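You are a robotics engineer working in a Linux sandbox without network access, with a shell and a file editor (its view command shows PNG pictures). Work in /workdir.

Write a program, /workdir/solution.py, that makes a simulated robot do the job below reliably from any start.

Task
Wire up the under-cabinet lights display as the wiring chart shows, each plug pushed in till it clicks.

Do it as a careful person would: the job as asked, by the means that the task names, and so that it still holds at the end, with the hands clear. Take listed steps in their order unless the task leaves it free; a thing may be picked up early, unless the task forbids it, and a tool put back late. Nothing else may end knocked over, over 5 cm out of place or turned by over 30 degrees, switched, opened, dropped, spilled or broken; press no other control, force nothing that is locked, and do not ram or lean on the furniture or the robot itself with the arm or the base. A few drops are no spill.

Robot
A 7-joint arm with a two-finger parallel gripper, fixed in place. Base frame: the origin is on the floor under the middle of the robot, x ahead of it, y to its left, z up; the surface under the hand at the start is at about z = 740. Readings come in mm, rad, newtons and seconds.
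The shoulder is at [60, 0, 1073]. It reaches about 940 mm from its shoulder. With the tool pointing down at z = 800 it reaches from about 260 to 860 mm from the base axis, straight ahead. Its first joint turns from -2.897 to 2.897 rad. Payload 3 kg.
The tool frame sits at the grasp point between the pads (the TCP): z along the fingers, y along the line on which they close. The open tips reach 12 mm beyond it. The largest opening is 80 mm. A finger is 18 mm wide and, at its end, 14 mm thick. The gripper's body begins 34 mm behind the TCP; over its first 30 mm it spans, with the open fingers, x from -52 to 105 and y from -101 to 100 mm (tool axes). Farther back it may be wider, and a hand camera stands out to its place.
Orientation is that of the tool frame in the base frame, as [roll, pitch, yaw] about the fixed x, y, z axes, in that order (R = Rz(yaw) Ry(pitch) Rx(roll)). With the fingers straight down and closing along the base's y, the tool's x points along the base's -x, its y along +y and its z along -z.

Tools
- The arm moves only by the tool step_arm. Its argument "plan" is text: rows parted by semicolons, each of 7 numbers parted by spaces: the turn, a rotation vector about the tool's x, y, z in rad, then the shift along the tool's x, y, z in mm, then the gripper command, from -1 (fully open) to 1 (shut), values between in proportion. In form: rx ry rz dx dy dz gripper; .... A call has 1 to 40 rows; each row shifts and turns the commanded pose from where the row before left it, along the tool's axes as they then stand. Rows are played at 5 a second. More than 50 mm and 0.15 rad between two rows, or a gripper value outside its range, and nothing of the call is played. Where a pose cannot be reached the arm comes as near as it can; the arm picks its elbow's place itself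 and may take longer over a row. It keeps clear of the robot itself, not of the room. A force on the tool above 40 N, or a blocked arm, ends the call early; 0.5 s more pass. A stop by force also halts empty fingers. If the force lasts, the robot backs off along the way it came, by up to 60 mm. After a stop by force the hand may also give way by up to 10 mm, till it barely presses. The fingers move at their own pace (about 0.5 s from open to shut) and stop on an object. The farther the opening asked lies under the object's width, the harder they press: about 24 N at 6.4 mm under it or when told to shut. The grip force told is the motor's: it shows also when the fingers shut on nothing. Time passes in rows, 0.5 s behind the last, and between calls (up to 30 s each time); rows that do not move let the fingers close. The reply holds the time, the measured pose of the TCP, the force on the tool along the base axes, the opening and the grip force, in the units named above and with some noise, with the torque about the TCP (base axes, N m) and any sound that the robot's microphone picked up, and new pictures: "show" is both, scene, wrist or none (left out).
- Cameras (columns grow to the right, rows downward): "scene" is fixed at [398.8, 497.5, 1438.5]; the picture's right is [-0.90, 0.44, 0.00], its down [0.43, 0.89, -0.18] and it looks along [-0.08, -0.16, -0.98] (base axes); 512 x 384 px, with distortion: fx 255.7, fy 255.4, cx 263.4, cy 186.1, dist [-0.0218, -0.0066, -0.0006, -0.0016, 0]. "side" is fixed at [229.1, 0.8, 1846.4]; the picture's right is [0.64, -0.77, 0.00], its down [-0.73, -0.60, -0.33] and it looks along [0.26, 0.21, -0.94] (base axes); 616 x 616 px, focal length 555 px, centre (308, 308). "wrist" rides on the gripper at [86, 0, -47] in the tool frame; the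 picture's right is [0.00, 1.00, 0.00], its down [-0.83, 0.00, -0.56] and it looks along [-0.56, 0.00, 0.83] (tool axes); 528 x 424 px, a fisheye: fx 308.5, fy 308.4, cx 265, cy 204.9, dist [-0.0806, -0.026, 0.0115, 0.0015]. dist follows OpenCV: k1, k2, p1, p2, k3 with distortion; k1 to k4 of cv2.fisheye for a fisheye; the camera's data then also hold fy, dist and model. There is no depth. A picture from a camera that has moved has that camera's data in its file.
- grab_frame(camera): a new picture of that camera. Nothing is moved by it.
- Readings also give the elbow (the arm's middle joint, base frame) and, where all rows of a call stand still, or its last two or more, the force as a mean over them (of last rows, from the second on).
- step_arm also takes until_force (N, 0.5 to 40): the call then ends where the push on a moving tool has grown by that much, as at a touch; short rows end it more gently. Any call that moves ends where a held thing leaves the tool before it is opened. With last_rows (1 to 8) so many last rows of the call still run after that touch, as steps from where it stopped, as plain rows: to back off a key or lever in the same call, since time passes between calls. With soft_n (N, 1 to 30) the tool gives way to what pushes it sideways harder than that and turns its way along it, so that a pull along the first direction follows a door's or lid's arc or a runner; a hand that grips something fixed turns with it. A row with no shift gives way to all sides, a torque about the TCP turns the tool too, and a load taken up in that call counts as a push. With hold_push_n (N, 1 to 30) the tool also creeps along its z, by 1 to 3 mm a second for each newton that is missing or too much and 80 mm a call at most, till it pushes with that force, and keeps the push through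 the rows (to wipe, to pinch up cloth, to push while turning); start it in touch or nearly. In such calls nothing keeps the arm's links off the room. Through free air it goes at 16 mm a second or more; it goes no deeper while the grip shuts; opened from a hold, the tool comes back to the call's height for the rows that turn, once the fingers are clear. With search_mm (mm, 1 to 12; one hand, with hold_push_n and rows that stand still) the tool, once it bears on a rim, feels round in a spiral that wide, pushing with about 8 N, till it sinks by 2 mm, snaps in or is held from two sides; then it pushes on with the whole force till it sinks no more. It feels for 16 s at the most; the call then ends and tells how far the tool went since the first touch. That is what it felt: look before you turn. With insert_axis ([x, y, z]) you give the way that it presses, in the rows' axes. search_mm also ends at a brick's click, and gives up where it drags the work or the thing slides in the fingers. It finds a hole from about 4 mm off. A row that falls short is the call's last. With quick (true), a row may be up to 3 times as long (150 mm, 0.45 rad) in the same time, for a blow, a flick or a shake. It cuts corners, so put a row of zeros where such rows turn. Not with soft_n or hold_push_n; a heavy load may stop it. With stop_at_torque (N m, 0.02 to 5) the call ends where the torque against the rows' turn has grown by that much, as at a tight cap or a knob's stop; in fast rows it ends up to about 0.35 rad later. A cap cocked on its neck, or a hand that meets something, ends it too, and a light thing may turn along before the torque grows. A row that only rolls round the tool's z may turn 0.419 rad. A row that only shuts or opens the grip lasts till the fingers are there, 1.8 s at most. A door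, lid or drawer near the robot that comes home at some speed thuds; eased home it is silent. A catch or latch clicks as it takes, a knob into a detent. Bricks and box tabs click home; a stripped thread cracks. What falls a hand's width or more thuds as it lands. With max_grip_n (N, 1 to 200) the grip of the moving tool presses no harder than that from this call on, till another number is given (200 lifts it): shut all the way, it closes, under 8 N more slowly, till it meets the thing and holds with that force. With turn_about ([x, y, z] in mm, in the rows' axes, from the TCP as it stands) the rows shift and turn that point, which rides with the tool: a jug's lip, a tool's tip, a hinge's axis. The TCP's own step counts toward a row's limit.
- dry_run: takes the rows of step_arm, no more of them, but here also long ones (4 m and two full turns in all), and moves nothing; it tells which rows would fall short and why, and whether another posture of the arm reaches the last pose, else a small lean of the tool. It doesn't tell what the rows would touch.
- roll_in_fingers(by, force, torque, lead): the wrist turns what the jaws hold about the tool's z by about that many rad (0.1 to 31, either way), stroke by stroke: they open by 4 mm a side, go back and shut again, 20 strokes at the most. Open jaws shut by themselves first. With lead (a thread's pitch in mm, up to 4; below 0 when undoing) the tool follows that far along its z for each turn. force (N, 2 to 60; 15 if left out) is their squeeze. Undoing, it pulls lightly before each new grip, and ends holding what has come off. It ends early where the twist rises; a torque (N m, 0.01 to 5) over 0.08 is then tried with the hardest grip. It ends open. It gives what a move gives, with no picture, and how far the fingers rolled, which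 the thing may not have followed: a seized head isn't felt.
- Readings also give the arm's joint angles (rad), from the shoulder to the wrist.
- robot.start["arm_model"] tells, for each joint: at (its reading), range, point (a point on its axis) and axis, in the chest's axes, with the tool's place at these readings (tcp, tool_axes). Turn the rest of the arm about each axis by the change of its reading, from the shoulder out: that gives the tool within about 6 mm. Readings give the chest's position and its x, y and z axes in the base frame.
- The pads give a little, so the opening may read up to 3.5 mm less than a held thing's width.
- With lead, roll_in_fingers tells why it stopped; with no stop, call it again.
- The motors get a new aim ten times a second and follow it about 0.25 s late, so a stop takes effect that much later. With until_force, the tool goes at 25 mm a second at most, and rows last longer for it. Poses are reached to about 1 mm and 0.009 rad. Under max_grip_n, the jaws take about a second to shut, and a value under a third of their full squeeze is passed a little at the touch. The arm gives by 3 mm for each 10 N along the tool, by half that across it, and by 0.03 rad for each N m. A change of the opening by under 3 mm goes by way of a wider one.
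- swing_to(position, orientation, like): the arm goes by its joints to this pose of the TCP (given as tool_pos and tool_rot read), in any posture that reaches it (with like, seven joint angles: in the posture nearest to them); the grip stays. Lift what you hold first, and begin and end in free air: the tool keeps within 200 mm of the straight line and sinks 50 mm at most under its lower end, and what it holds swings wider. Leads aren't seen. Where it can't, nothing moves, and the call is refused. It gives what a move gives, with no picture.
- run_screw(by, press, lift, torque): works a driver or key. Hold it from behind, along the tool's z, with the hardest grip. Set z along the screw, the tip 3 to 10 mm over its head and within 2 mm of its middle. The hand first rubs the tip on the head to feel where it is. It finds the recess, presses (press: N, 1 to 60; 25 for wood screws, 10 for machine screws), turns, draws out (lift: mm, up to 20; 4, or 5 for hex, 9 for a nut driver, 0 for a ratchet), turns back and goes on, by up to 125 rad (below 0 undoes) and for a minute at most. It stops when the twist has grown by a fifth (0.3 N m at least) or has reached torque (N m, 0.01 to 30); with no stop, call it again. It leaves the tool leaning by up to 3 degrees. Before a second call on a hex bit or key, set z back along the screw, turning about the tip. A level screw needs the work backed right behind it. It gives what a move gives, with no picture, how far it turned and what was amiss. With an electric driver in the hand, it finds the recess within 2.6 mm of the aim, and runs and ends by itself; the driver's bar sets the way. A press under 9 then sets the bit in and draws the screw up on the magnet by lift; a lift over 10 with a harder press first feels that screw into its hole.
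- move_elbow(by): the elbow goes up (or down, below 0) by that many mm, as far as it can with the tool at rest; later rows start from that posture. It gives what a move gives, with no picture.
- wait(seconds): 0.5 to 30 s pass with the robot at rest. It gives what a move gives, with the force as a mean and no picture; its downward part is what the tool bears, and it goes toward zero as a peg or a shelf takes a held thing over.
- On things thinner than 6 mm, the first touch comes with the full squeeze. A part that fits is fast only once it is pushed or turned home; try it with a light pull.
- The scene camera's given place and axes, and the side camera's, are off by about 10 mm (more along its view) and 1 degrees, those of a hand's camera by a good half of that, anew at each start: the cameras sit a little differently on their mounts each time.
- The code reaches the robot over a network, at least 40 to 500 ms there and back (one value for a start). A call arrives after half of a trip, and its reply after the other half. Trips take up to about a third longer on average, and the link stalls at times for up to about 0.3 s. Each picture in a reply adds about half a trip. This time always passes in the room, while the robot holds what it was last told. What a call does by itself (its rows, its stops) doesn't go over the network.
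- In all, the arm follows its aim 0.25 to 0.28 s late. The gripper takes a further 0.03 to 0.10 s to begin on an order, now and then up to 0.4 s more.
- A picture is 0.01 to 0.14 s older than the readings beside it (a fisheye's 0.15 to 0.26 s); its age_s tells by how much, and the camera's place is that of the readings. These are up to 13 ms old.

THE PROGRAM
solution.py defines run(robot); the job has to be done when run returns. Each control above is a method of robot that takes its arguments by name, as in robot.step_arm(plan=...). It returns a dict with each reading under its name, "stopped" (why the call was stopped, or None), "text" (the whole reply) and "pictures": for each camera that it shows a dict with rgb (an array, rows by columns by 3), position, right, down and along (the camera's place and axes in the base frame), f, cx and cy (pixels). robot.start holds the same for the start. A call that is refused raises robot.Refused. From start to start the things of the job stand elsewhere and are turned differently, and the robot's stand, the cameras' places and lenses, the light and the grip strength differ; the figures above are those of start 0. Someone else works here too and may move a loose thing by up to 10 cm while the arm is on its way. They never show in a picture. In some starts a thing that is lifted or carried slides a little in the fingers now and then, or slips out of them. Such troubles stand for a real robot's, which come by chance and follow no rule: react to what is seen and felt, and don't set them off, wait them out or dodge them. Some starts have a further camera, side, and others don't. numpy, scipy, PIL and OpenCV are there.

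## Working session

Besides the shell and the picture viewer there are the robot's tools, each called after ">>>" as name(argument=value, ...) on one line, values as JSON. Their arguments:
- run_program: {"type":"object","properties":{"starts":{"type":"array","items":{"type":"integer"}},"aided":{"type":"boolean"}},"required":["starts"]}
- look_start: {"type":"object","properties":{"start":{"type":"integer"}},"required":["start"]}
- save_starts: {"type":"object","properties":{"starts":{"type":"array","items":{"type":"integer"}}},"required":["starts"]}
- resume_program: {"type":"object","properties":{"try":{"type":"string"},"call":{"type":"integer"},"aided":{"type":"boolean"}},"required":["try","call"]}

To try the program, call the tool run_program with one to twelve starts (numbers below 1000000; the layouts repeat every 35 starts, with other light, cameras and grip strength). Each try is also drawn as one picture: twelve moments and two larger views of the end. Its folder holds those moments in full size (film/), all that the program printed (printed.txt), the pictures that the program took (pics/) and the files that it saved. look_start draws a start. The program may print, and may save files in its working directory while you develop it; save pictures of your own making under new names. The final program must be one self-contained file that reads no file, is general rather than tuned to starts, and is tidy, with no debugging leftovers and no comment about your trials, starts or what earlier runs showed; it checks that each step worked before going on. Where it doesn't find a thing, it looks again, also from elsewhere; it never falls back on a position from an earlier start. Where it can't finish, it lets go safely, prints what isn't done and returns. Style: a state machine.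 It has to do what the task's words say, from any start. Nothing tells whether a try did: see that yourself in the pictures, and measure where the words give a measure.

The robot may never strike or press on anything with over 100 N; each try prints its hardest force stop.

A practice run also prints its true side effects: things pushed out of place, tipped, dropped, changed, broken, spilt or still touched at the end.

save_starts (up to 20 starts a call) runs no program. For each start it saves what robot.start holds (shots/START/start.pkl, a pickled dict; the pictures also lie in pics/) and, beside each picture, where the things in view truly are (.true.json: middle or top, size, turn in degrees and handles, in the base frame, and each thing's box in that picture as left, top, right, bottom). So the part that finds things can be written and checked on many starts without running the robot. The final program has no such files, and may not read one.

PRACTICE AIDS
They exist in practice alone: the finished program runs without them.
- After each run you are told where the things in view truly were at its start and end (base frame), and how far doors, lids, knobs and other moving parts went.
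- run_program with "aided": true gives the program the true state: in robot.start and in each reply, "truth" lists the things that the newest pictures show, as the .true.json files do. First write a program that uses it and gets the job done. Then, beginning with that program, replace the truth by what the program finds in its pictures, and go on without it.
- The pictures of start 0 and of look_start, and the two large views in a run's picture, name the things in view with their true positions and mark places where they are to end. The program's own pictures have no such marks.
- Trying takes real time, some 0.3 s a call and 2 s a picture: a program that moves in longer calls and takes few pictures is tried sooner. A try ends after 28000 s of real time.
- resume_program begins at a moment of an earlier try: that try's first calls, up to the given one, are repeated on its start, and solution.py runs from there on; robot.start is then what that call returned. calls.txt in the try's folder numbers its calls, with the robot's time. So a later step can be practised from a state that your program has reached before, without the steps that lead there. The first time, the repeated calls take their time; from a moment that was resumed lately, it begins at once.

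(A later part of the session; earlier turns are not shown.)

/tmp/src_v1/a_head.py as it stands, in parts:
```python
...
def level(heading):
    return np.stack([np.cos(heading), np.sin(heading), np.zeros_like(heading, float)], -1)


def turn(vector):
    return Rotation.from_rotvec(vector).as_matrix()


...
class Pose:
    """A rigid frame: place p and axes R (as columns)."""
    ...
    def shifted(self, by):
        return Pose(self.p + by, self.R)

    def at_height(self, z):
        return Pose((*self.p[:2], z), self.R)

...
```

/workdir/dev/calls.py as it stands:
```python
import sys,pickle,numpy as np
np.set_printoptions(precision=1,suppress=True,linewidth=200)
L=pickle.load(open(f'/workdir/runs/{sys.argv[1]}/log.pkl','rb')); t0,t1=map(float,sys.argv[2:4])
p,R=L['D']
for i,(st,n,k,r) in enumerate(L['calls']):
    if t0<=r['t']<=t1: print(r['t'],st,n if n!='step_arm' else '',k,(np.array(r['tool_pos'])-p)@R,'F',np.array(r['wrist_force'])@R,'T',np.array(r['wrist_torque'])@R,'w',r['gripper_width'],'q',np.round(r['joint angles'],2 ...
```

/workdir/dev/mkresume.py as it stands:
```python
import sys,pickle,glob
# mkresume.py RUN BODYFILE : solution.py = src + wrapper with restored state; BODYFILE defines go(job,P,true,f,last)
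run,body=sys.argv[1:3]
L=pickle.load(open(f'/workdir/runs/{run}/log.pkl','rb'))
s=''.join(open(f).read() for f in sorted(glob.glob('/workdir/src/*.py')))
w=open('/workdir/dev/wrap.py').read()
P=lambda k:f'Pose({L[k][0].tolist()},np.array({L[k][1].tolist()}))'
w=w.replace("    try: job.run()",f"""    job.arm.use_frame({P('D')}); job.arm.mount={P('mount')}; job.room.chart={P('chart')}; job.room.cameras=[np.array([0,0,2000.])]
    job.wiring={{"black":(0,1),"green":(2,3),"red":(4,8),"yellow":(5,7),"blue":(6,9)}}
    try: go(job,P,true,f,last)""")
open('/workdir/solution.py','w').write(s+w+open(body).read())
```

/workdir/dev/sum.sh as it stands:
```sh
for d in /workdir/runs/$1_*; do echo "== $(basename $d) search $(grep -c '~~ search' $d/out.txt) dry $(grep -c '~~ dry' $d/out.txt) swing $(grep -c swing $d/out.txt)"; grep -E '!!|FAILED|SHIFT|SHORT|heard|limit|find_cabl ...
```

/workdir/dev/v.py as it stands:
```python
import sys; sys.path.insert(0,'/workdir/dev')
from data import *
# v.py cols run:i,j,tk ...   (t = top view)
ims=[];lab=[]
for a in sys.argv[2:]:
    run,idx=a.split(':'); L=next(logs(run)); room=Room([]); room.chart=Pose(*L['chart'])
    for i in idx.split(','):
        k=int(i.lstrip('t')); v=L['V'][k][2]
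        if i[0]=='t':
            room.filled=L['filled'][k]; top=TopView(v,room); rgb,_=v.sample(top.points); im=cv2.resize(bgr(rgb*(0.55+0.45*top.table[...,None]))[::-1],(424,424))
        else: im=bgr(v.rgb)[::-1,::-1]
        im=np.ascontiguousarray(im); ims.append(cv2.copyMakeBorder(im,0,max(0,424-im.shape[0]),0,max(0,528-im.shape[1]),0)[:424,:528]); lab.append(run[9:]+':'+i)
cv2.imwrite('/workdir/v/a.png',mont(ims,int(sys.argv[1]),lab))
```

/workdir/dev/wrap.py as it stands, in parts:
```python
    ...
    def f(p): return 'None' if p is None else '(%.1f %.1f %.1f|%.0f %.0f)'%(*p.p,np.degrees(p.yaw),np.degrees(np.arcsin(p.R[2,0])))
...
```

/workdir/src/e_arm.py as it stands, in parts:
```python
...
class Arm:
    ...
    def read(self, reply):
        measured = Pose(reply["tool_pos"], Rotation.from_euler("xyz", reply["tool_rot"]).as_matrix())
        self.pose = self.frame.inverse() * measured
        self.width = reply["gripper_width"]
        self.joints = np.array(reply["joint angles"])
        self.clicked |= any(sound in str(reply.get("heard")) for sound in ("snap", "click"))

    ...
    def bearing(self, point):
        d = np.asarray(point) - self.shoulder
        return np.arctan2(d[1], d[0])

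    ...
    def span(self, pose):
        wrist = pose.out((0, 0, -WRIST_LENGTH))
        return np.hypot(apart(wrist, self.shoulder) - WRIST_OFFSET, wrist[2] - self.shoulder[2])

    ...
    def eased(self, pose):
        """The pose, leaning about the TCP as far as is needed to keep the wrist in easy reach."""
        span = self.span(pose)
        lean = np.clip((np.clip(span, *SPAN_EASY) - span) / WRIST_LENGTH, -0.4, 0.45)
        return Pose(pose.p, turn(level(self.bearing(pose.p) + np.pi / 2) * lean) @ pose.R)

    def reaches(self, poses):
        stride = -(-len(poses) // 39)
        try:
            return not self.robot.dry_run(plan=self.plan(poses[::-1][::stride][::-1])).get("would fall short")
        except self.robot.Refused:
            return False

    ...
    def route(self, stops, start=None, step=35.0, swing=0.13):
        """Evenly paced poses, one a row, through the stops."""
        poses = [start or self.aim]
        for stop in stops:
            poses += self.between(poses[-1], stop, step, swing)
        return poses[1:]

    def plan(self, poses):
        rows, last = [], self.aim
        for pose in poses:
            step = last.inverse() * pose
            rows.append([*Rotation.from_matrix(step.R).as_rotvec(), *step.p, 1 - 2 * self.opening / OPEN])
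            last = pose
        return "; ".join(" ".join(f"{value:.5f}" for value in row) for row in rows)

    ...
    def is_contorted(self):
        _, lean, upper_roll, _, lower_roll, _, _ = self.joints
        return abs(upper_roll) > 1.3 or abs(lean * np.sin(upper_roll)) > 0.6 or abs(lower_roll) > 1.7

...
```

```bash
cd /workdir && bash dev/sum.sh 019 130 30
```

```text
== 019_start24 search 4 dry 0 swing 16
 ~~ heard thud
80 v17 bring_lead FAILED red at (370 -67 289|-90 -7) 0 [(351 -176 6|-37 4), (396 -164 7|-90 0)]
!! BRING_LEAD: INJECTED drop at
168 v23 carry FAILED red at (380 -84 81|-127 -7) 0 [(211 -15 43|-91 2), (325 -70 5|-159 0)]
!! CARRY: INJECTED drop at
196 v26 choose_shift [1s] red->8 None skew 0.00 tilt 0.30 z 15 cost 5 SHIFT th 4 at [ 232. -152. 15.] to (339 -132 6|-19 0)
234 v29 choose_shift [2s] red->8 None skew 0.00 tilt -0.00 z 12 cost 6 SHIFT th 4 at [ 201 -148 12.9] to (363 -145 6|-27 0)
310 v34 carry FAILED blue at (304 -35 67|-91 -7) 0 [(306 -40 7|64 -6), (373 -73 5|71 0)]
!! CARRY: INJECTED drop at
392 v39 carry FAILED blue at (447 -89 82|-111 -7) 0 [(300 -16 45|87 -2), (457 -77 5|46 0)]
!! CARRY: INJECTED drop at
420 v41 carry FAILED blue at (496 -51 83|-90 -6) 0 [(300 -16 44|88 -1), (470 -23 5|57 0)]
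!! CARRY: INJECTED drop at
440 v43 choose_shift [2s] blue->9 None skew 0.00 tilt 0.30 z 15 cost 3 SHIFT th 4 at [437 -77 15. ] to (440 -116 6|17 0)
793 v75 choose_shift FAILED red at (271 -23 162|-90 28) 80 [(211 -15 43|-89 2), (337 -65 5|-169 0)]
!! CHOOSE_SHIFT: found no grip on the red lead
805 v77 choose_shift FAILED red at (270 -25 162|-90 29) 80 [(211 -15 43|-89 2), (337 -65 5|-169 0)]
!! CHOOSE_SHIFT: found no grip on the red lead
816 v79 choose_shift FAILED red at (269 -25 163|-90 28) 80 [(211 -15 43|-89 2), (337 -65 5|-169 0)]
!! CHOOSE_SHIFT: found no grip on the red lead
827 v81 choose_shift FAILED red at (270 -25 162|-90 29) 80 [(211 -15 43|-89 2), (337 -65 5|-169 0)]
!! CHOOSE_SHIFT: found no grip on the red lead
882 v88 choose_shift FAILED red at (270 -24 163|-90 28) 80 [(211 -15 43|-89 2), (337 -65 5|-169 0)]
!! CHOOSE_SHIFT: found no grip on the red lead
894 v90 choose_shift FAILED red at (270 -26 163|-90 29) 80 [(211 -15 43|-89 2), (337 -65 5|-169 0)]
!! CHOOSE_SHIFT: found no grip on the red lead
905 v92 choose_shift FAILED red at (270 -25 161|-90 29) 80 [(211 -15 43|-89 2), (337 -65 5|-169 0)]
!! CHOOSE_SHIFT: found no grip on the red lead
916 v94 choose_shift FAILED red at (271 -25 163|-90 29) 80 [(211 -15 43|-89 2), (337 -65 5|-169 0)]
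!! CHOOSE_SHIFT: found no grip on the red lead
== 019_start31 search 3 dry 56 swing 7
146 v20 carry FAILED red at (275 -80 83|-82 -7) 0 [(269 -64 5|130 0), (429 -13 44|90 -1)]
!! CARRY: INJECTED drop at
 ~~ heard thud
175 v22 carry FAILED red at (264 -68 82|-65 -12) 0 [(259 -53 5|129 0), (429 -13 44|90 -1)]
!! CARRY: INJECTED drop at
 ~~ heard thud
271 v29 bring_lead FAILED blue at (460 -54 394|-90 -7) 0 [(480 -114 7|4 -5), (500 -143 5|26 0)]
!! BRING_LEAD: INJECTED drop at
369 v35 carry FAILED blue at (474 -85 84|-108 -7) 0 [(302 -14 45|90 -3), (457 -51 5|55 0)]
!! CARRY: INJECTED drop at
389 v37 take FAILED blue at (457 -55 42|-93 -13) 34 [(302 -14 45|90 -3), (457 -51 5|55 0)]
!! TAKE: the hand met something on its way down
412 v39 choose_shift [1s] blue->9 None skew 0.00 tilt -0.00 z 12 cost 3 SHIFT th 4 at [ 417. -112 12.9] to (450 -145 6|-14 0)
680 v57 carry FAILED green at (113 -33 67|-90 6) 0 [(110 -23 11|80 8), (167 -13 44|90 1)]
!! CARRY: INJECTED drop at
700 v59 choose_shift [1s] green->2 None skew 0.00 tilt -0.00 z 12 cost 3 SHIFT th 4 at [104 -67 12.9] to (154 -66 6|81 0)
 ~~ SHORT out of reach, approached as far as the arm can: row 1 (row 1: joint 4 at its end (1 is at the shoulder); short by 33 mm 
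726 v59 find_plug FAILED green at (145 -108 49|-99 0) 12 [(138 -46 5|85 0), (167 -13 44|90 1)]
!! FIND_PLUG: the hand could not rise
 ~~ SHORT out of reach, approached as far as the arm can: row 1 (row 1: joint 4 at its end (1 is at the shoulder); short by 34 mm 
728 v59 recover FAILED green at (145 -108 49|-99 0) 12 [(138 -46 5|85 0), (167 -13 44|90 1)]
!! RECOVER: the hand could not rise
 ~~ SHORT out of reach, approached as far as the arm can: row 1 (row 1: joint 4 at its end (1 is at the shoulder); short by 34 mm 
730 v59 recover FAILED green at (145 -108 49|-99 0) 12 [(138 -46 5|85 0), (167 -13 44|90 1)]
!! RECOVER: the hand could not rise
 ~~ SHORT out of reach, approached as far as the arm can: row 1 (row 1: joint 4 at its end (1 is at the shoulder); short by 33 mm 
732 v59 recover FAILED green at (145 -108 49|-99 0) 12 [(138 -46 5|85 0), (167 -13 44|90 1)]
!! RECOVER: the hand could not rise
 ~~ SHORT out of reach, approached as far as the arm can: row 1 (row 1: joint 4 at its end (1 is at the shoulder); short by 32 mm 
734 v59 recover FAILED green at (145 -108 49|-99 0) 12 [(138 -46 5|85 0), (167 -13 44|90 1)]
== 019_start32 search 2 dry 0 swing 15
 ~~ heard thud
94 v21 bring_lead FAILED blue at (532 -102 394|-23 -7) 0 [(589 -145 6|-147 -1), (583 -120 6|-124 -3)]
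!! BRING_LEAD: INJECTED drop at
146 v24 carry FAILED blue at (497 -112 81|-90 -7) 0 [(381 -136 5|123 0), (497 -108 16|105 -5)]
!! CARRY: INJECTED drop at
176 v27 bring_lead FAILED blue at (383 -140 82|-56 -7) 0 [(400 -130 5|105 0), (494 -108 16|98 -4)]
!! BRING_LEAD: INJECTED drop at
 ~~ heard thud
298 v37 bring_lead FAILED red at (496 -85 252|-31 -13) 0 [(495 -157 5|-172 0), (512 -104 5|-161 0)]
!! BRING_LEAD: INJECTED drop at
 ~~ heard thud
328 v39 bring_lead FAILED red at (519 -105 323|-12 -19) 0 [(572 -144 5|151 0), (560 -119 9|-72 -16)]
!! BRING_LEAD: INJECTED drop at
351 v41 choose_shift [1s] red->8 (-1, 255, -117) skew 0.00 tilt -0.00 z 12 cost 5 SHIFT th 4 at [667 -69 12.9] to (575 -81 6|176 -
387 v45 choose_shift [1s] red->8 (-1, 255, -117) skew -0.30 tilt -0.00 z 12 cost 6 SHIFT th 4 at [678. -82 12.9] to (591 -56 6|-17
471 v57 choose_shift [1s] black->1 (-1, -31, -117) skew -0.55 tilt -0.00 z 17 cost 8 SHIFT th 13 at [-133 12 17. ] to (-188 -12 6|
871 v95 find_cable [0s] (775 -27 6|14 0)
875 v96 choose_shift FAILED red at (675 -1 161|-56 29) 80 [(600 -88 5|167 0), (589 -77 8|-74 -12)]
!! CHOOSE_SHIFT: found no grip on the red lead
978 v114 find_cable [0s] (628 -99 6|-71 0)
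982 v115 choose_shift FAILED red at (603 17 161|-90 29) 80 [(600 -88 5|167 0), (589 -77 8|-74 -12)]
!! CHOOSE_SHIFT: found no grip on the red lead
1074 v132 find_cable [0s] (625 -50 6|78 0)
1079 v133 choose_shift FAILED red at (610 -67 160|-90 29) 80 [(600 -88 5|167 0), (589 -77 8|-74 -12)]
!! CHOOSE_SHIFT: found no grip on the red lead
1171 v150 find_cable [0s] (776 -27 6|13 0)
1174 v151 choose_shift FAILED red at (674 -0 161|-55 29) 80 [(600 -88 5|167 0), (589 -77 8|-74 -12)]
!! CHOOSE_SHIFT: found no grip on the red lead
1270 v168 find_cable [0s] (614 -95 6|-110 0)
1280 v169 choose_shift [1s] red->3 None skew 0.00 tilt -0.00 z 12 cost 2 SHIFT th 4 at [654 -59 12.9] to (632 14 6|-150 0)
== 019_start34 search 2 dry 0 swing 7
88 v18 bring_lead FAILED red at (557 131 133|34 -7) 0 [(595 70 5|-125 0), (523 147 5|-143 0)]
!! BRING_LEAD: INJECTED drop at
249 v30 carry FAILED blue at (305 -37 68|-90 -7) 0 [(306 -47 8|76 -11), (437 -113 5|44 0)]
!! CARRY: INJECTED drop at
475 v44 carry FAILED yellow at (258 -63 81|-91 -6) 0 [(244 -46 6|115 -3), (363 -13 44|90 1)]
!! CARRY: INJECTED drop at
 ~~ heard thud
565 v52 bring_lead FAILED green at (-138 119 396|-129 -7) 0 [(-157 116 5|-85 0), (-177 122 7|-110 6)]
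!! BRING_LEAD: INJECTED drop at
587 v54 choose_shift [2s] green->3 (-1, 73, -117) skew 0.00 tilt -0.00 z 12 cost 2 SHIFT th 4 at [-153 72 12.9] to (-119 132 6|96 
641 v56 carry FAILED green at (169 -97 80|-90 -1) 0 [(176 -112 7|-74 -5), (92 -118 6|-78 4)]
!! CARRY: INJECTED drop at
== 019_start4 search 4 dry 0 swing 17
 ~~ heard thud
89 v18 bring_lead FAILED red at (627 50 353|-24 -7) 0 [(757 -9 5|-111 0), (719 17 6|-92 -3)]
!! BRING_LEAD: INJECTED drop at
 ~~ heard thud
382 v42 bring_lead FAILED yellow at (-52 -119 391|-126 -7) 0 [(-116 -186 6|118 4), (-81 -152 7|125 -2)]
!! BRING_LEAD: INJECTED drop at
!! INJECTED miss
469 v44 push_in FAILED yellow at (361 -26 74|-90 -6) 12 [(156 -112 5|150 0), (361 -22 66|90 -2)]
!! PUSH_IN: the plug did not click in
473 v45 lay_down [0s] 
522 v47 carry FAILED yellow at (349 -67 82|-90 -6) 0 [(144 -108 5|134 0), (335 -65 10|76 -20)]
!! CARRY: INJECTED drop at
626 v54 carry FAILED green at (83 -99 81|-62 6) 0 [(69 -82 5|124 0), (168 -13 44|90 -1)]
!! CARRY: INJECTED drop at
891 v74 choose_shift [3s] yellow->5 None skew 0.00 tilt -0.00 z 12 cost 3 SHIFT th 4 at [ 485 -107 12.9] to (304 -181 6|-140 0)
898 v74 take FAILED yellow at (485 -108 13|-78 0) 0 [(364 -14 43|90 2), (428 -44 12|-135 -30)]
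!! TAKE: the fingers do not hold the lead as they should
927 v77 choose_shift [3s] yellow->5 None skew 0.00 tilt -0.00 z 12 cost 4 SHIFT th 4 at [ 487 -122 12.9] to (354 -166 6|-141 0)
934 v77 take FAILED yellow at (486 -121 13|-87 -0) 0 [(364 -14 43|90 2), (428 -44 12|-135 -30)]
!! TAKE: the fingers do not hold the lead as they should
964 v80 choose_shift [3s] yellow->5 None skew 0.30 tilt 0.30 z 15 cost 4 SHIFT th 4 at [483 -96 15. ] to (367 -156 6|-152 0)
972 v80 take FAILED yellow at (482 -96 15|-50 -17) 0 [(364 -14 43|90 2), (428 -44 12|-135 -30)]
!! TAKE: the fingers do not hold the lead as they should
1000 v83 choose_shift [2s] yellow->5 None skew 0.00 tilt -0.00 z 12 cost 4 SHIFT th 4 at [ 485 -137 12.9] to (336 -158 6|-141 0)
1007 v83 take FAILED yellow at (484 -137 12|-95 1) 0 [(364 -14 43|90 2), (428 -44 12|-135 -30)]
!! TAKE: the fingers do not hold the lead as they should
1039 v86 choose_shift [4s] yellow->5 None skew 0.00 tilt -0.00 z 12 cost 5 SHIFT th 4 at [ 433 -164 12.9] to (519 -105 6|82 0)
1089 v89 choose_shift [3s] yellow->5 None skew 0.30 tilt -0.00 z 12 cost 4 SHIFT th 4 at [ 474 -109 12.9] to (393 -81 6|84 0)
1098 v89 take FAILED yellow at (474 -108 13|-61 0) 0 [(364 -14 43|90 2), (433 -49 12|-159 -27)]
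!! TAKE: the fingers do not hold the lead as they should
== 019_start8 search 2 dry 45 swing 5
277 v29 carry FAILED blue at (488 -75 82|-99 -7) 0 [(303 -13 45|90 1), (450 -32 6|63 0)]
!! CARRY: INJECTED drop at
305 v32 choose_shift [1s] blue->9 None skew 0.00 tilt -0.00 z 12 cost 4 SHIFT th 4 at [ 407 -127 12.9] to (484 -132 6|-6 0)
 ~~ heard thud
434 v42 bring_lead FAILED yellow at (7 -124 121|-159 -20) 0 [(51 -90 6|-8 0), (41 -131 6|5 0)]
!! BRING_LEAD: INJECTED drop at
 ~~ heard thud, thud
481 v45 bring_lead FAILED yellow at (22 -84 306|-144 -19) 0 [(25 -115 6|36 0), (30 -157 6|50 0)]
!! BRING_LEAD: INJECTED drop at
505 v47 take FAILED yellow at (20 -116 23|-166 -19) 28 [(25 -115 6|36 0), (30 -157 6|50 0)]
!! TAKE: the hand met something on its way down
531 v49 choose_shift [1s] yellow->7 (-1, 149, -89) skew 0.00 tilt -0.55 z 15 cost 4 SHIFT th 4 at [ -3 -136 15.8] to (-50 -84 6|36
!! INJECTED miss
663 v54 push_in FAILED green at (156 -28 72|-90 -6) 11 [(49 -108 6|132 0), (156 -23 64|90 0)]
!! PUSH_IN: the plug did not click in
669 v55 lay_down [0s] 
 ~~ SHORT out of reach, approached as far as the arm can: row 1 (row 1: the arm would meet the robots body; short by 19 mm and 0.0
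683 v55 find_plug FAILED green at (196 -76 66|-110 -7) 21 [(49 -108 6|126 0), (199 -70 8|83 -6)]
!! FIND_PLUG: the hand could not rise
 ~~ SHORT out of reach, approached as far as the arm can: row 1 (row 1: the arm would meet the robots body; short by 30 mm and 0.0
686 v55 recover FAILED green at (196 -76 66|-110 -7) 21 [(49 -108 6|126 0), (199 -70 8|83 -6)]
!! RECOVER: the hand could not rise
 ~~ SHORT out of reach, approached as far as the arm can: row 1 (row 1: the arm would meet the robots body; short by 31 mm and 0.0
688 v55 recover FAILED green at (196 -76 66|-110 -7) 21 [(49 -108 6|126 0), (199 -70 8|83 -6)]
!! RECOVER: the hand could not rise
 ~~ SHORT out of reach, approached as far as the arm can: row 1 (row 1: the arm would meet the robots body; short by 30 mm and 0.0
690 v55 recover FAILED green at (196 -76 66|-110 -7) 21 [(49 -108 6|126 0), (199 -70 8|83 -6)]
!! RECOVER: the hand could not rise
 ~~ SHORT out of reach, approached as far as the arm can: row 1 (row 1: the arm would meet the robots body; short by 31 mm and 0.0
693 v55 recover FAILED green at (196 -76 66|-110 -7) 21 [(49 -108 6|126 0), (199 -70 8|83 -6)]
```

```bash
cd /workdir && grep -A9 '^700 v59' runs/019_start31/out.txt | cut -c1-200; python3 dev/calls.py 019_start31 716 727 | cut -c1-160; grep -A6 '^669 v55' runs/019_start8/out.txt | cut -c1-200;  python3 dev/calls.py 019_start8 663 684 | cut -c1-190; python3 dev/v.py 3 019_start24:25,28,74 019_start32:96,169 019_start4:74
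```

```text
700 v59 choose_shift [1s] green->2 None skew 0.00 tilt -0.00 z 12.9 cost 3.3 SHIFT th 4.0 at [104.8 -67.5  12.9] to (154.0 -66.5 6.4|81 0)
709 v59 take [0s] w 2.4 inhand (0.6 0.3 4.9|1 8) q [-0.1  0.3 -0.   2.9 -0.2 -0.1  0.2]
720 v59 shift [0s] 
   ~~ dry row 1, 2, 3 (row 1: joint 4 at its end (1 is at the shoulder); short by 25.0 mm and 0.105 rad; another posture of the arm reaches the last pose)
   ~~ dry row 1, 2, 3, 4, 5 (row 1: joint 4 at its end (1 is at the shoulder); short by 24.0 mm and 0.0 rad; another posture of the arm reaches the last pose)
   ~~ dry row 1, 2, 3, 4 (row 1: joint 4 at its end (1 is at the shoulder); short by 26.0 mm and 0.07 rad; another posture of the arm reaches the last pose)
   ~~ dry row 1, 2, 3 (row 1: joint 4 at its end (1 is at the shoulder); short by 25.0 mm and 0.105 rad; another posture of the arm reaches the last pose)
   ~~ dry row 1, 2, 3, 4, 5 (row 1: joint 4 at its end (1 is at the shoulder); short by 24.0 mm and 0.0 rad; another posture of the arm reaches the last pose)
   ~~ dry row 1, 2, 3, 4 (row 1: joint 4 at its end (1 is at the shoulder); short by 26.0 mm and 0.07 rad; another posture of the arm reaches the last pose)
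   ~~ dry row 1, 2, 3 (row 1: joint 4 at its end (1 is at the shoulder); short by 25.0 mm and 0.105 rad; another posture of the arm reaches the last pose)
716.0 shift  {'until_force': 3.0} [ 147.1 -109.9   15.1] F [-1.1  0.1  0.2] T [-0. -0. -0.] w 2.4 q [-0.21, 0.27, -0.13, 3.03, -0.26, -0.16, 0.07] 
717.1 shift  {'until_force': 3.0} [ 146.7 -109.9   14.1] F [-0.1 -0.6 -1. ] T [-0.  0. -0.] w 2.4 q [-0.21, 0.28, -0.13, 3.03, -0.26, -0.17, 0.06] 
718.4 shift  {} [ 146.3 -109.6   14.2] F [ 0.1  0.9 -0.3] T [-0.  0.  0.] w 12.5 q [-0.21, 0.28, -0.13, 3.03, -0.26, -0.17, 0.07] 
720.1 shift  {} [ 146.3 -108.4   48.5] F [0.2 0.6 0.2] T [ 0.  0. -0.] w 12.5 q [-0.73, 0.1, 0.23, 3.03, -0.76, 0.03, 0.41] 
725.6 find_plug  {'until_force': 15.0} [ 145.8 -108.5   49.5] F [ 0.6 -0.4  0.9] T [-0. -0. -0.] w 12.5 q [-0.76, 0.09, 0.27, 3.04, -0.72, 0.03, 0.38] 
669 v55 lay_down [0s] 
680 v55 shift [0s] 
   ~~ dry w 1, 2, 3, 5, 6, 7, 8, 9 (row 1: the arm would meet the robot's body; short by 17.0 mm and 0.07 rad; another posture of the arm reaches the last pose)
   ~~ dry  3, 4, 5, 7, 8, 9, 10, 11 (row 1: the arm would meet the robot's body; short by 10.0 mm and 0.0 rad; another posture of the arm reaches the last pose)
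   ~~ dry row 1, 2, 3, 7, 8 (row 1: the arm would meet the robot's body; short by 26.0 mm and 0.07 rad; another posture of the arm reaches the last pose)
   ~~ SHORT out of reach, approached as far as the arm can: row 1 (row 1: the arm would meet the robot's body; short by 19.0 mm and 0.017 rad)
683 v55 find_plug FAILED green at (196.8 -76.2 66.4|-110 -7) 21.9 ['(49.4 -108.0 6.0|126 0)', '(199.4 -70.0 8.0|83 -6)'] [ 1.8 -0.1 -2.4  2.9 -1.4  0.1  1.2]
667.7 lay_down  {'until_force': 20.0} [157.4 -61.6  73.8] F [-0.8 -0.6 -0.2] T [-0.  0.  0.] w 11.9 q [2.24, -0.06, -2.59, 2.98, -0.88, -0.01, 0.52] 
669.0 lay_down  {} [157.3 -61.7  73.6] F [-0.4 -0.7  0.1] T [ 0.  0. -0.] w 11.9 q [2.24, -0.06, -2.59, 2.98, -0.88, -0.01, 0.52] 
673.8 shift  {'until_force': 5.0} [195.8 -74.7  27.3] F [-0.7 -1.   0.3] T [-0.  0.  0.] w 11.9 q [2.18, -0.34, -2.74, 2.75, -1.93, 0.1, 1.68] 
675.1 shift  {'until_force': 3.0} [196.3 -75.4  21.8] F [0.1 0.1 0.2] T [-0.  0. -0.] w 11.9 q [2.1, -0.37, -2.67, 2.74, -1.96, 0.14, 1.69] 
676.6 shift  {'until_force': 3.0} [196.5 -75.3  18.2] F [-0.3 -0.2  0.8] T [-0.   0.   0.1] w 11.9 q [2.01, -0.4, -2.59, 2.74, -1.96, 0.18, 1.67] 
677.7 shift  {'until_force': 3.0} [196.4 -75.3  18.2] F [ 0.7 -0.8  0.2] T [ 0.  -0.1 -0. ] w 11.9 q [1.98, -0.41, -2.56, 2.74, -1.95, 0.2, 1.65] 
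679.0 shift  {} [196.5 -75.3  18.2] F [-0.1  0.1  0.1] T [-0. -0. -0.] w 21.9 q [1.98, -0.41, -2.56, 2.74, -1.95, 0.2, 1.65] 
680.5 shift  {} [196.  -75.5  52.9] F [-0.4 -0.6 -0.1] T [-0. -0.  0.] w 21.9 q [1.87, -0.24, -2.45, 2.84, -1.66, 0.12, 1.39] 
683.1 find_plug  {'until_force': 15.0} [196.8 -76.2  66.4] F [ 1.1 -0.9  1.1] T [ 0.  -0.1 -0. ] w 21.9 q [1.84, -0.15, -2.41, 2.91, -1.41, 0.07, 1.18] 
```

View /workdir/v/a.png

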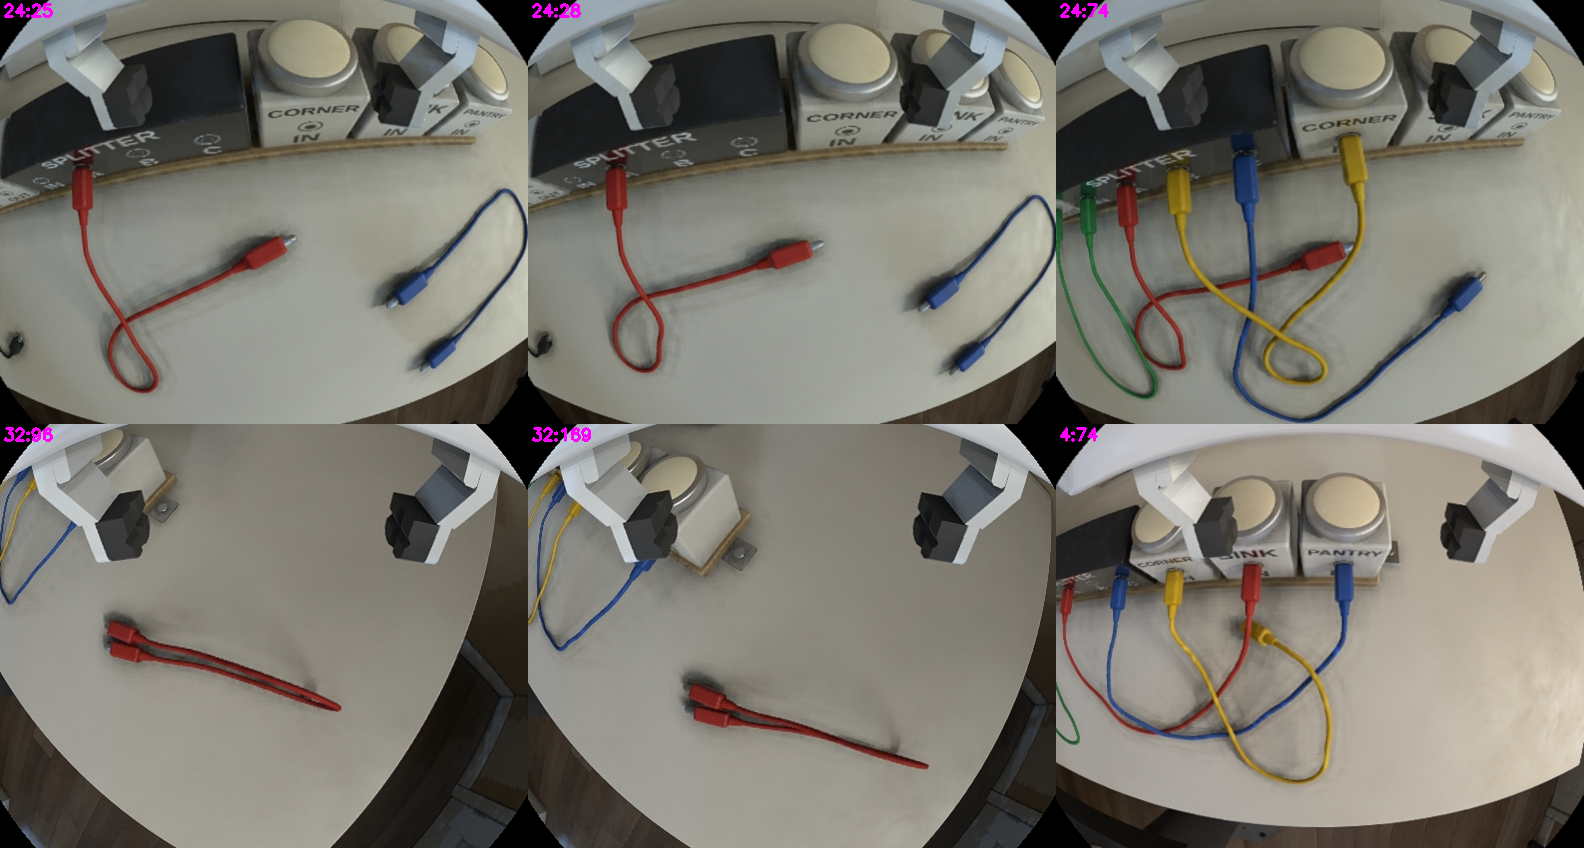

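```bash
cd /workdir && grep -E ' 720\.[01] s' runs/019_start31/calls.txt; grep -E ' 680\.[45] s' runs/019_start8/calls.txt; cat > dev/r2.py <<'E'
def go(job,P,true,f,last):
    arm=job.arm; s=arm.aim; b=arm.bearing(s.p); P(f(s),arm.joints,arm.span(s),arm.shoulder)
    def lean(p,a): return Pose(p.p,turn(level(b+np.pi/2)*a)@p.R)
    def t(name,stops):
        r=job.robot.dry_run(plan=arm.plan(arm.route(stops))); P('##',name,len(arm.route(stops)),str(r.get('would fall short'))[:110])
    for a in (0.1,0.3,-0.1): t(f'lean {a}',[lean(s,a)])
    for d in (0,1.57,-1.57): t(f'shift {d}',[s.shifted(30*level(b+d))])
    t('lean, up',[lean(s,.3),lean(s,.4).at_height(125)])
    t('eased up',[arm.eased(s.at_height(125))])
    t('out, up',[s.shifted(25*level(b)),arm.eased(s.shifted(40*level(b)).at_height(125))])
    t('slant',[arm.eased(s.shifted(50*level(b)).at_height(125))])
    t('slant plain',[s.shifted(70*level(b)).at_height(125)])
    r=job.robot.move_elbow(by=60); P(r['text'][-300:]); arm.read(r); P(arm.joints)
    t('eased up',[arm.eased(s.at_height(125))])
E
python3 dev/mkresume.py 019_start31 dev/r2.py
```

```text
402 720.1 s step_arm
346 680.5 s step_arm
```

```bash
cd /workdir; ls; ls runs | tail -20; wc -l src/*.py; ls dev
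```

```text
dev
pics
runs
shots
solution.py
src
start0
v
015_start20
015_start21
015_start22
015_start5
016_start22
017_start22
018_start22
018_start23
018_start24
018_start25
018_start28
018_start29
018_start30
018_start33
019_start24
019_start31
019_start32
019_start34
019_start4
019_start8
  217 src/a_head.py
  119 src/b_display.py
   79 src/c_chart.py
  259 src/d_plugs.py
  171 src/e_arm.py
  262 src/f_plan.py
  511 src/g_job.py
 1618 total
D.pkl
ba0.py
ba1.py
basic.py
calls.py
cam.py
data.py
ed.py
exp2.py
exp3.py
exp4.py
exp5.py
exp_collect.py
faults.py
kin.py
land.py
mkresume.py
mont.py
r1.py
r2.py
show.py
sum.sh
sw.py
t1.py
t2.py
t3.py
t4.py
t5.py
t6.py
v.py
wrap.py
x0.pkl
x1.pkl
```

```bash
cd /workdir; cat src/a_head.py src/b_*.py
```

```text
"""Wires the under-cabinet lights display as its wiring chart shows.

Lengths are in mm, angles in rad, forces in N. The display's frame has its origin on the table under
the first socket, x along the row of sockets, y into the display's face and z up.
"""
import itertools
from collections import Counter
from dataclasses import dataclass
from enum import Enum, auto
from functools import cached_property

import cv2
import numpy as np
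from scipy import ndimage
from scipy.optimize import least_squares
from scipy.spatial.transform import Rotation

UP = np.array([0.0, 0.0, 1.0])
TABLE_Z = 740.0
FACING = np.pi / 2      # the heading into the display's face

# The display: sockets, and housings as (from x, to x, dark).
SOCKET_X = np.array([0.0, 64, 114, 168, 213, 258, 303, 364, 430, 496])
SOCKET_Z = 44.0
SOCKET_RING = 7.0
HOUSINGS = [(-35, 35, True), (41, 137, False), (143, 328, True),
            (334, 394, False), (400, 460, False), (466, 526, False)]
DISPLAY_DEPTH, HOUSING_TOP, LIGHT_TOP = 54.0, 78.0, 93.0
DISPLAY_MID = 245.0
DISPLAY_BOXES = [((-35, 0, 0), (330, DISPLAY_DEPTH, 80)), ((330, 0, 0), (526, DISPLAY_DEPTH, LIGHT_TOP)),
                 ((-39, -5, 0), (530, 59, 14)), ((-57, 17, 0), (548, 37, 6))]

# The chart: a leaning board, with its frame's origin in the middle of its lower edge.
CHART_HALF_WIDTH, CHART_DEPTH, CHART_TOP = 210.0, 193.0, 265.0
CHART_SLOPE = np.array([0.0, np.sin(0.52), np.cos(0.52)])
CHART_ROWS = [237.0, 193.0, 149.0, 105.0, 61.0]

# A plug: its frame is in the middle of the body, with x toward the metal tip.
PLUG_HALF = np.array([14.0, 6.5, 6.5])
PLUG_TIP = 24.0
CABLE_RADIUS = 2.0
HUES = {"red": 0.0, "yellow": 48.0, "green": 138.0, "blue": 222.0}
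COLOURS = ["black", *HUES]


# ---------------------------------------------------------------- geometry

def unit(v):
    return v / np.linalg.norm(v, axis=-1, keepdims=True)


def wrap(angle):
    return (angle + np.pi) % (2 * np.pi) - np.pi


def level(heading):
    return np.stack([np.cos(heading), np.sin(heading), np.zeros_like(heading, float)], -1)


def turn(vector):
    return Rotation.from_rotvec(vector).as_matrix()


def grid(origin, a, b, along_a, along_b):
    """Points of a plane as an array of rows (along b) by columns (along a)."""
    s, t = np.meshgrid(along_a, along_b)
    return np.asarray(origin, float) + s[..., None] * np.asarray(a) + t[..., None] * np.asarray(b)


class Pose:
    """A rigid frame: place p and axes R (as columns)."""

    def __init__(self, p=(0, 0, 0), R=None):
        self.p = np.array(p, float)
        self.R = np.eye(3) if R is None else R

    @staticmethod
    def flat(x, y, z, yaw):
        return Pose((x, y, z), turn(UP * yaw))

    @property
    def yaw(self):
        return np.arctan2(self.R[1, 0], self.R[0, 0])

    def out(self, points):
        return np.asarray(points, float) @ self.R.T + self.p

    def into(self, points):
        return (np.asarray(points, float) - self.p) @ self.R

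    def inverse(self):
        return Pose(-self.p @ self.R, self.R.T)

    def shifted(self, by):
        return Pose(self.p + by, self.R)

    def at_height(self, z):
        return Pose((*self.p[:2], z), self.R)

    def turned(self, angle, about):
        """Turned about the upright line through a point."""
        return Pose(about, turn(UP * angle)) * self.shifted(-about)

    def __mul__(self, other):
        return Pose(self.out(other.p), self.R @ other.R)


def box_distance(points, low, high):
    """Distance from an axis-aligned box; below zero inside it."""
    beyond = np.maximum(np.subtract(low, points), np.subtract(points, high))
    return np.linalg.norm(np.maximum(beyond, 0), axis=-1) + np.minimum(beyond.max(-1), 0)


def behind_box(eye, points, low, high):
    """Which points an axis-aligned box hides from the eye."""
    ray = points - eye + 1e-9
    a, b = (np.subtract(low, eye)) / ray, (np.subtract(high, eye)) / ray
    enter, leave = np.minimum(a, b).max(-1), np.maximum(a, b).min(-1)
    return (enter < leave) & (enter < 1) & (leave > 0)


def hand(p, heading, tilt=0.0, roll=0.0):
    """A tool pose with the fingers down and the camera looking toward the heading.

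    A tilt above zero swings the fingertips toward the heading.
    """
    ahead = level(heading)
    z = ahead * np.sin(tilt) - UP * np.cos(tilt)
    x = -ahead * np.cos(tilt) - UP * np.sin(tilt)
    return Pose(p, turn(ahead * roll) @ np.column_stack([x, np.cross(z, x), z]))


def heading_of(tool):
    return np.arctan2(-tool.R[0, 1], tool.R[1, 1])


def apart(a, b):
    """Distance of points as seen from above."""
    return np.linalg.norm(np.asarray(a)[..., :2] - np.asarray(b)[..., :2], axis=-1)


# ---------------------------------------------------------------- pictures

class View:
    """A picture with its lens and the camera's pose."""

    def __init__(self, picture, frame=None, mount=None, tool=None, width=80.0):
        self.picture = picture
        self.tool, self.width = tool, width
        self.rgb = np.asarray(picture["rgb"], np.float32)
        axes = np.column_stack([picture["right"], picture["down"], picture["along"]])
        self.given = Pose(picture["position"], Rotation.from_matrix(axes).as_matrix())
        self.focal = np.array([picture["f"], picture.get("fy", picture["f"])])
        self.centre = np.array([picture["cx"], picture["cy"]])
        self.fisheye = picture.get("model") == "fisheye"
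        self.dist = np.array(picture.get("dist", np.zeros(5)), float)
        self.place(frame or Pose(), mount or Pose())

    def place(self, frame, mount):
        """Expresses the camera in a frame, with a correction for how it sits on its mount."""
        self.pose = frame.inverse() * self.given * mount

    def project(self, points):
        q = self.pose.into(points)
        k = self.dist
        if self.fisheye:
            r = np.hypot(q[..., 0], q[..., 1]) + 1e-9
            t = np.arctan2(r, q[..., 2])
            t2 = np.minimum(t * t, 2.0)
            xy = q[..., :2] * (t * (1 + t2 * (k[0] + t2 * (k[1] + t2 * (k[2] + t2 * k[3])))) / r)[..., None]
        else:
            a, b = (q[..., i] / np.maximum(q[..., 2], 1e-3) for i in (0, 1))
            r2 = np.minimum(a * a + b * b, 3.0)
            g = 1 + r2 * (k[0] + r2 * (k[1] + r2 * k[4]))
            xy = np.stack([a * g, b * g], -1)
        return xy * self.focal + self.centre

    def inside(self, pixels):
        height, width = self.rgb.shape[:2]
        ok = ((pixels >= 1) & (pixels <= (width - 2, height - 2))).all(-1)
        if self.fisheye:
            ok &= np.linalg.norm(pixels - self.centre, axis=-1) < 0.88 * self.focal[0]
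        return ok

    def sample(self, points, image=None):
        """The picture's values at a 2-D array of points, and which of them are in view."""
        pixels = np.clip(self.project(points), -1e4, 1e4).astype(np.float32)
        values = cv2.remap(self.rgb if image is None else image, pixels[..., 0], pixels[..., 1],
                           cv2.INTER_LINEAR, borderMode=cv2.BORDER_REPLICATE)
        return values, self.inside(pixels)

    def behind_hand(self, points):
        """Which points the fingers or the gripper's body hide."""
        eye, points = self.tool.into(self.pose.p), self.tool.into(points)
        hidden = behind_box(eye, points, (-60, -110, -110), (26, 110, -31))
        for side in (np.array([1, 1, 1]), np.array([1, -1, 1])):
            gap = self.width / 2
            hidden |= behind_box(eye * side, points * side, (-10, gap - 1.2, -9), (10, gap + 15.5, 13.2))
            hidden |= behind_box(eye * side, points * side, (-12, gap + 2, -35), (12, gap + 29, -3))
        return hidden

    @cached_property
    def paint(self):
        """For each lead colour, an image of how much of each pixel has that colour (0 to 1)."""
        rgb = cv2.GaussianBlur(self.rgb, (0, 0), 0.6) + 4
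        value = rgb.max(-1)
        plain = (rgb.min(-1) > 0.72 * value) & (value > 0.7 * np.median(value))
        white = np.median(rgb[plain] / value[plain, None], axis=0) if plain.any() else np.ones(3)
        hue, saturation, value = cv2.split(cv2.cvtColor((rgb / white).astype(np.float32), cv2.COLOR_RGB2HSV))
        size = int(np.clip(26 * self.focal[0] / max(self.pose.p[2], 1), 15, 91)) | 1
        ground = cv2.blur(cv2.morphologyEx(value, cv2.MORPH_CLOSE, np.ones((size, size))), (size, size))
        vivid = np.clip((saturation - 0.2) / 0.26, 0, 1)
        paint = {colour: vivid * np.clip((26 - abs((hue - mid + 180) % 360 - 180)) / 6, 0, 1)
                 for colour, mid in HUES.items()}
        paint["yellow"] *= np.clip((saturation - 0.28) / 0.2, 0, 1) * np.clip((value / ground - 0.3) / 0.1, 0, 1)
        paint["black"] = np.clip((0.6 - value / ground) / 0.24, 0, 1) * np.clip((0.42 - saturation) / 0.12, 0, 1)
        return {colour: image.astype(np.float32) for colour, image in paint.items()}


# ---------------------------------------------------------------- finding the display

def display_from_above(view):
    """Rough pose of the display in the base frame, by the light and dark tops of its housings.

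    Returns the match (1 at best) and the pose.
    """
    cell = 6.0
    xs, ys = np.arange(-300, 1200, cell), np.arange(-1000, 1100, cell)
    rgb, seen = view.sample(grid((0, 0, TABLE_Z + HOUSING_TOP), (1, 0, 0), (0, 1, 0), xs, ys),
                            cv2.GaussianBlur(view.rgb, (0, 0), 1.0))
    shade = np.log(rgb.mean(-1) + 15)
    probes = [(x, y, -1) for x in (-18, 0, 18, 160, 185, 210, 235, 260, 285, 310) for y in (13, 41)]
    probes += [(89, 27, -0.7)] * 3 + [(x, y, 1) for x in (55, 123) for y in (13, 41)]
    probes += [(x, y, 1) for x in SOCKET_X[7:] for y in (21, 33)]
    probes += [(x, y, 0.8) for x in (0, 170, 235, 300, 430) for y in (-85, 125)]
    probes = np.array(probes, float)
    want = unit(probes[:, 2] - probes[:, 2].mean()).astype(np.float32)
    gx, gy = np.meshgrid(xs, ys)
    near = (np.hypot(gx, gy) > 300) & (np.hypot(gx, gy) < 850) & (gx > 0) & seen
    best = (-1.0, Pose())
    for yaw in np.radians(np.arange(-200, 20, 2.0)):
        rows, cols = np.nonzero(near & (abs(wrap(np.arctan2(gy, gx) - yaw - np.pi / 2)) < 0.9))
        if not len(rows):
            continue
        steps = np.rint((probes[:, :2] - (DISPLAY_MID, 0)) @ turn(UP * yaw)[:2, :2].T / cell).astype(int)
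        at = (np.clip(rows[:, None] + steps[:, 1], 0, len(ys) - 1),
              np.clip(cols[:, None] + steps[:, 0], 0, len(xs) - 1))
        values = shade[at]
        values = (values - values.mean(1, keepdims=True)) * seen[at]
        score = values @ want / np.sqrt((values ** 2).sum(1) + 0.5)
        i = score.argmax()
        if score[i] > best[0]:
            best = (score[i], Pose.flat(xs[cols[i]], ys[rows[i]], TABLE_Z, yaw) * Pose((-DISPLAY_MID, 0, 0)))
    return best


def ring_match(gray, cell):
    """Per pixel, how well a light ring (+1) or a dark ring (-1) of a socket's size is centred there."""
    half = int(np.ceil((SOCKET_RING + 2.2) / cell))
    radius = np.hypot(*np.mgrid[-half:half + 1, -half:half + 1]) * cell
    band = (abs(radius - SOCKET_RING) < 2.2).astype(np.float64)
    ring = np.exp(-(radius - SOCKET_RING) ** 2 / 1.5) * band
    ring -= band * ring.sum() / band.sum()
    gray = gray.astype(np.float64)
    spread = cv2.filter2D(gray * gray, -1, band) - cv2.filter2D(gray, -1, band) ** 2 / band.sum()
    return cv2.filter2D(gray, -1, ring / np.linalg.norm(ring)) / np.sqrt(np.maximum(spread, 0) + 9 * band.sum())


def ring_sign(socket):
    return next(1 if dark else -1 for x0, x1, dark in HOUSINGS if x0 < SOCKET_X[socket] < x1)


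def socket_point(socket):
    return np.array([SOCKET_X[socket], 0.0, SOCKET_Z])


def display_from_front(view, rough):
    """Improves a rough pose of the display by its row of socket rings. Returns the match and the pose."""
    cell = 0.5
    xs, zs = np.arange(-60, 560, cell), np.arange(-10, 100, cell)
    rgb, seen = view.sample(rough.out(grid((0, 0, 0), (1, 0, 0), UP, xs, zs)))
    match = ring_match(rgb.mean(-1), cell) * seen
    peaks = {sign: ndimage.gaussian_filter(ndimage.maximum_filter(np.maximum(sign * match, 0) ** 2, 7), 1.5)
             for sign in (1, -1)}
    eye = rough.into(view.pose.p)
    dx, dy, dyaw = np.meshgrid(np.arange(-36, 37, 1.0), np.arange(-45, 46, 1.5),
                               np.radians(np.arange(-7, 7.1, 0.5)))
    best = (-1.0, rough)
    for dz in np.arange(-9, 10, 3.0):
        score = np.zeros(dx.shape)
        for socket, x in enumerate(SOCKET_X - DISPLAY_MID):
            scale = eye[1] / (eye[1] - dy - x * np.sin(dyaw))
            col = (eye[0] + (DISPLAY_MID + dx + x * np.cos(dyaw) - eye[0]) * scale - xs[0]) / cell
            row = (eye[2] + (SOCKET_Z + dz - eye[2]) * scale - zs[0]) / cell
            score += ndimage.map_coordinates(peaks[ring_sign(socket)], [row, col], order=0)
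        i = np.unravel_index(score.argmax(), score.shape)
        if score[i] > best[0]:
            best = (score[i], rough * Pose.flat(DISPLAY_MID + dx[i], dy[i], dz, dyaw[i]) * Pose((-DISPLAY_MID, 0, 0)))
    return best


def spot_socket(view, display, socket, reach):
    """Where a socket's ring shows on the display's face, if within reach of its expected place."""
    sight = display.out(socket_point(socket)) - view.pose.p
    if np.linalg.norm(sight) > 260 or unit(sight) @ display.R[:, 1] < 0.5:
        return None
    cell = 0.25
    span = np.arange(-reach - 10, reach + 10.01, cell)
    points = display.out(grid(socket_point(socket), (1, 0, 0), UP, span, span))
    rgb, seen = view.sample(points)
    match = ring_sign(socket) * ring_match(rgb.mean(-1), cell) * seen
    match *= np.hypot(*np.meshgrid(span, span)) < reach
    if match.max() < 0.6:
        return None
    weight = np.maximum(match - 0.85 * match.max(), 0)
    return np.tensordot(weight, points, 2) / weight.sum()


def fit_display_and_mount(sightings, display):
    """Fits the display's pose and the hand camera's seat on its mount to (view, socket, pixel) sightings.

    Returns both, and the median error in pixels.
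    """
    def unpack(x):
        return (Pose.flat(display.p[0] + x[0], display.p[1] + x[1], TABLE_Z + x[2], display.yaw + x[3] / 200),
                Pose(x[4:7], turn(x[7:10] / 200)))

    def errors(x):
        pose, mount = unpack(x)
        for view in {view for view, _, _ in sightings}:
            view.place(Pose(), mount)
        off = [view.project(pose.out(socket_point(socket))) - pixel for view, socket, pixel in sightings]
        return np.concatenate(off + [x[2:3] / 10, x[4:7] / 15, x[7:10] / 7])

    fit = least_squares(errors, np.zeros(10), loss="soft_l1", f_scale=0.5)
    return (*unpack(fit.x), np.median(abs(fit.fun[:-7])))
```

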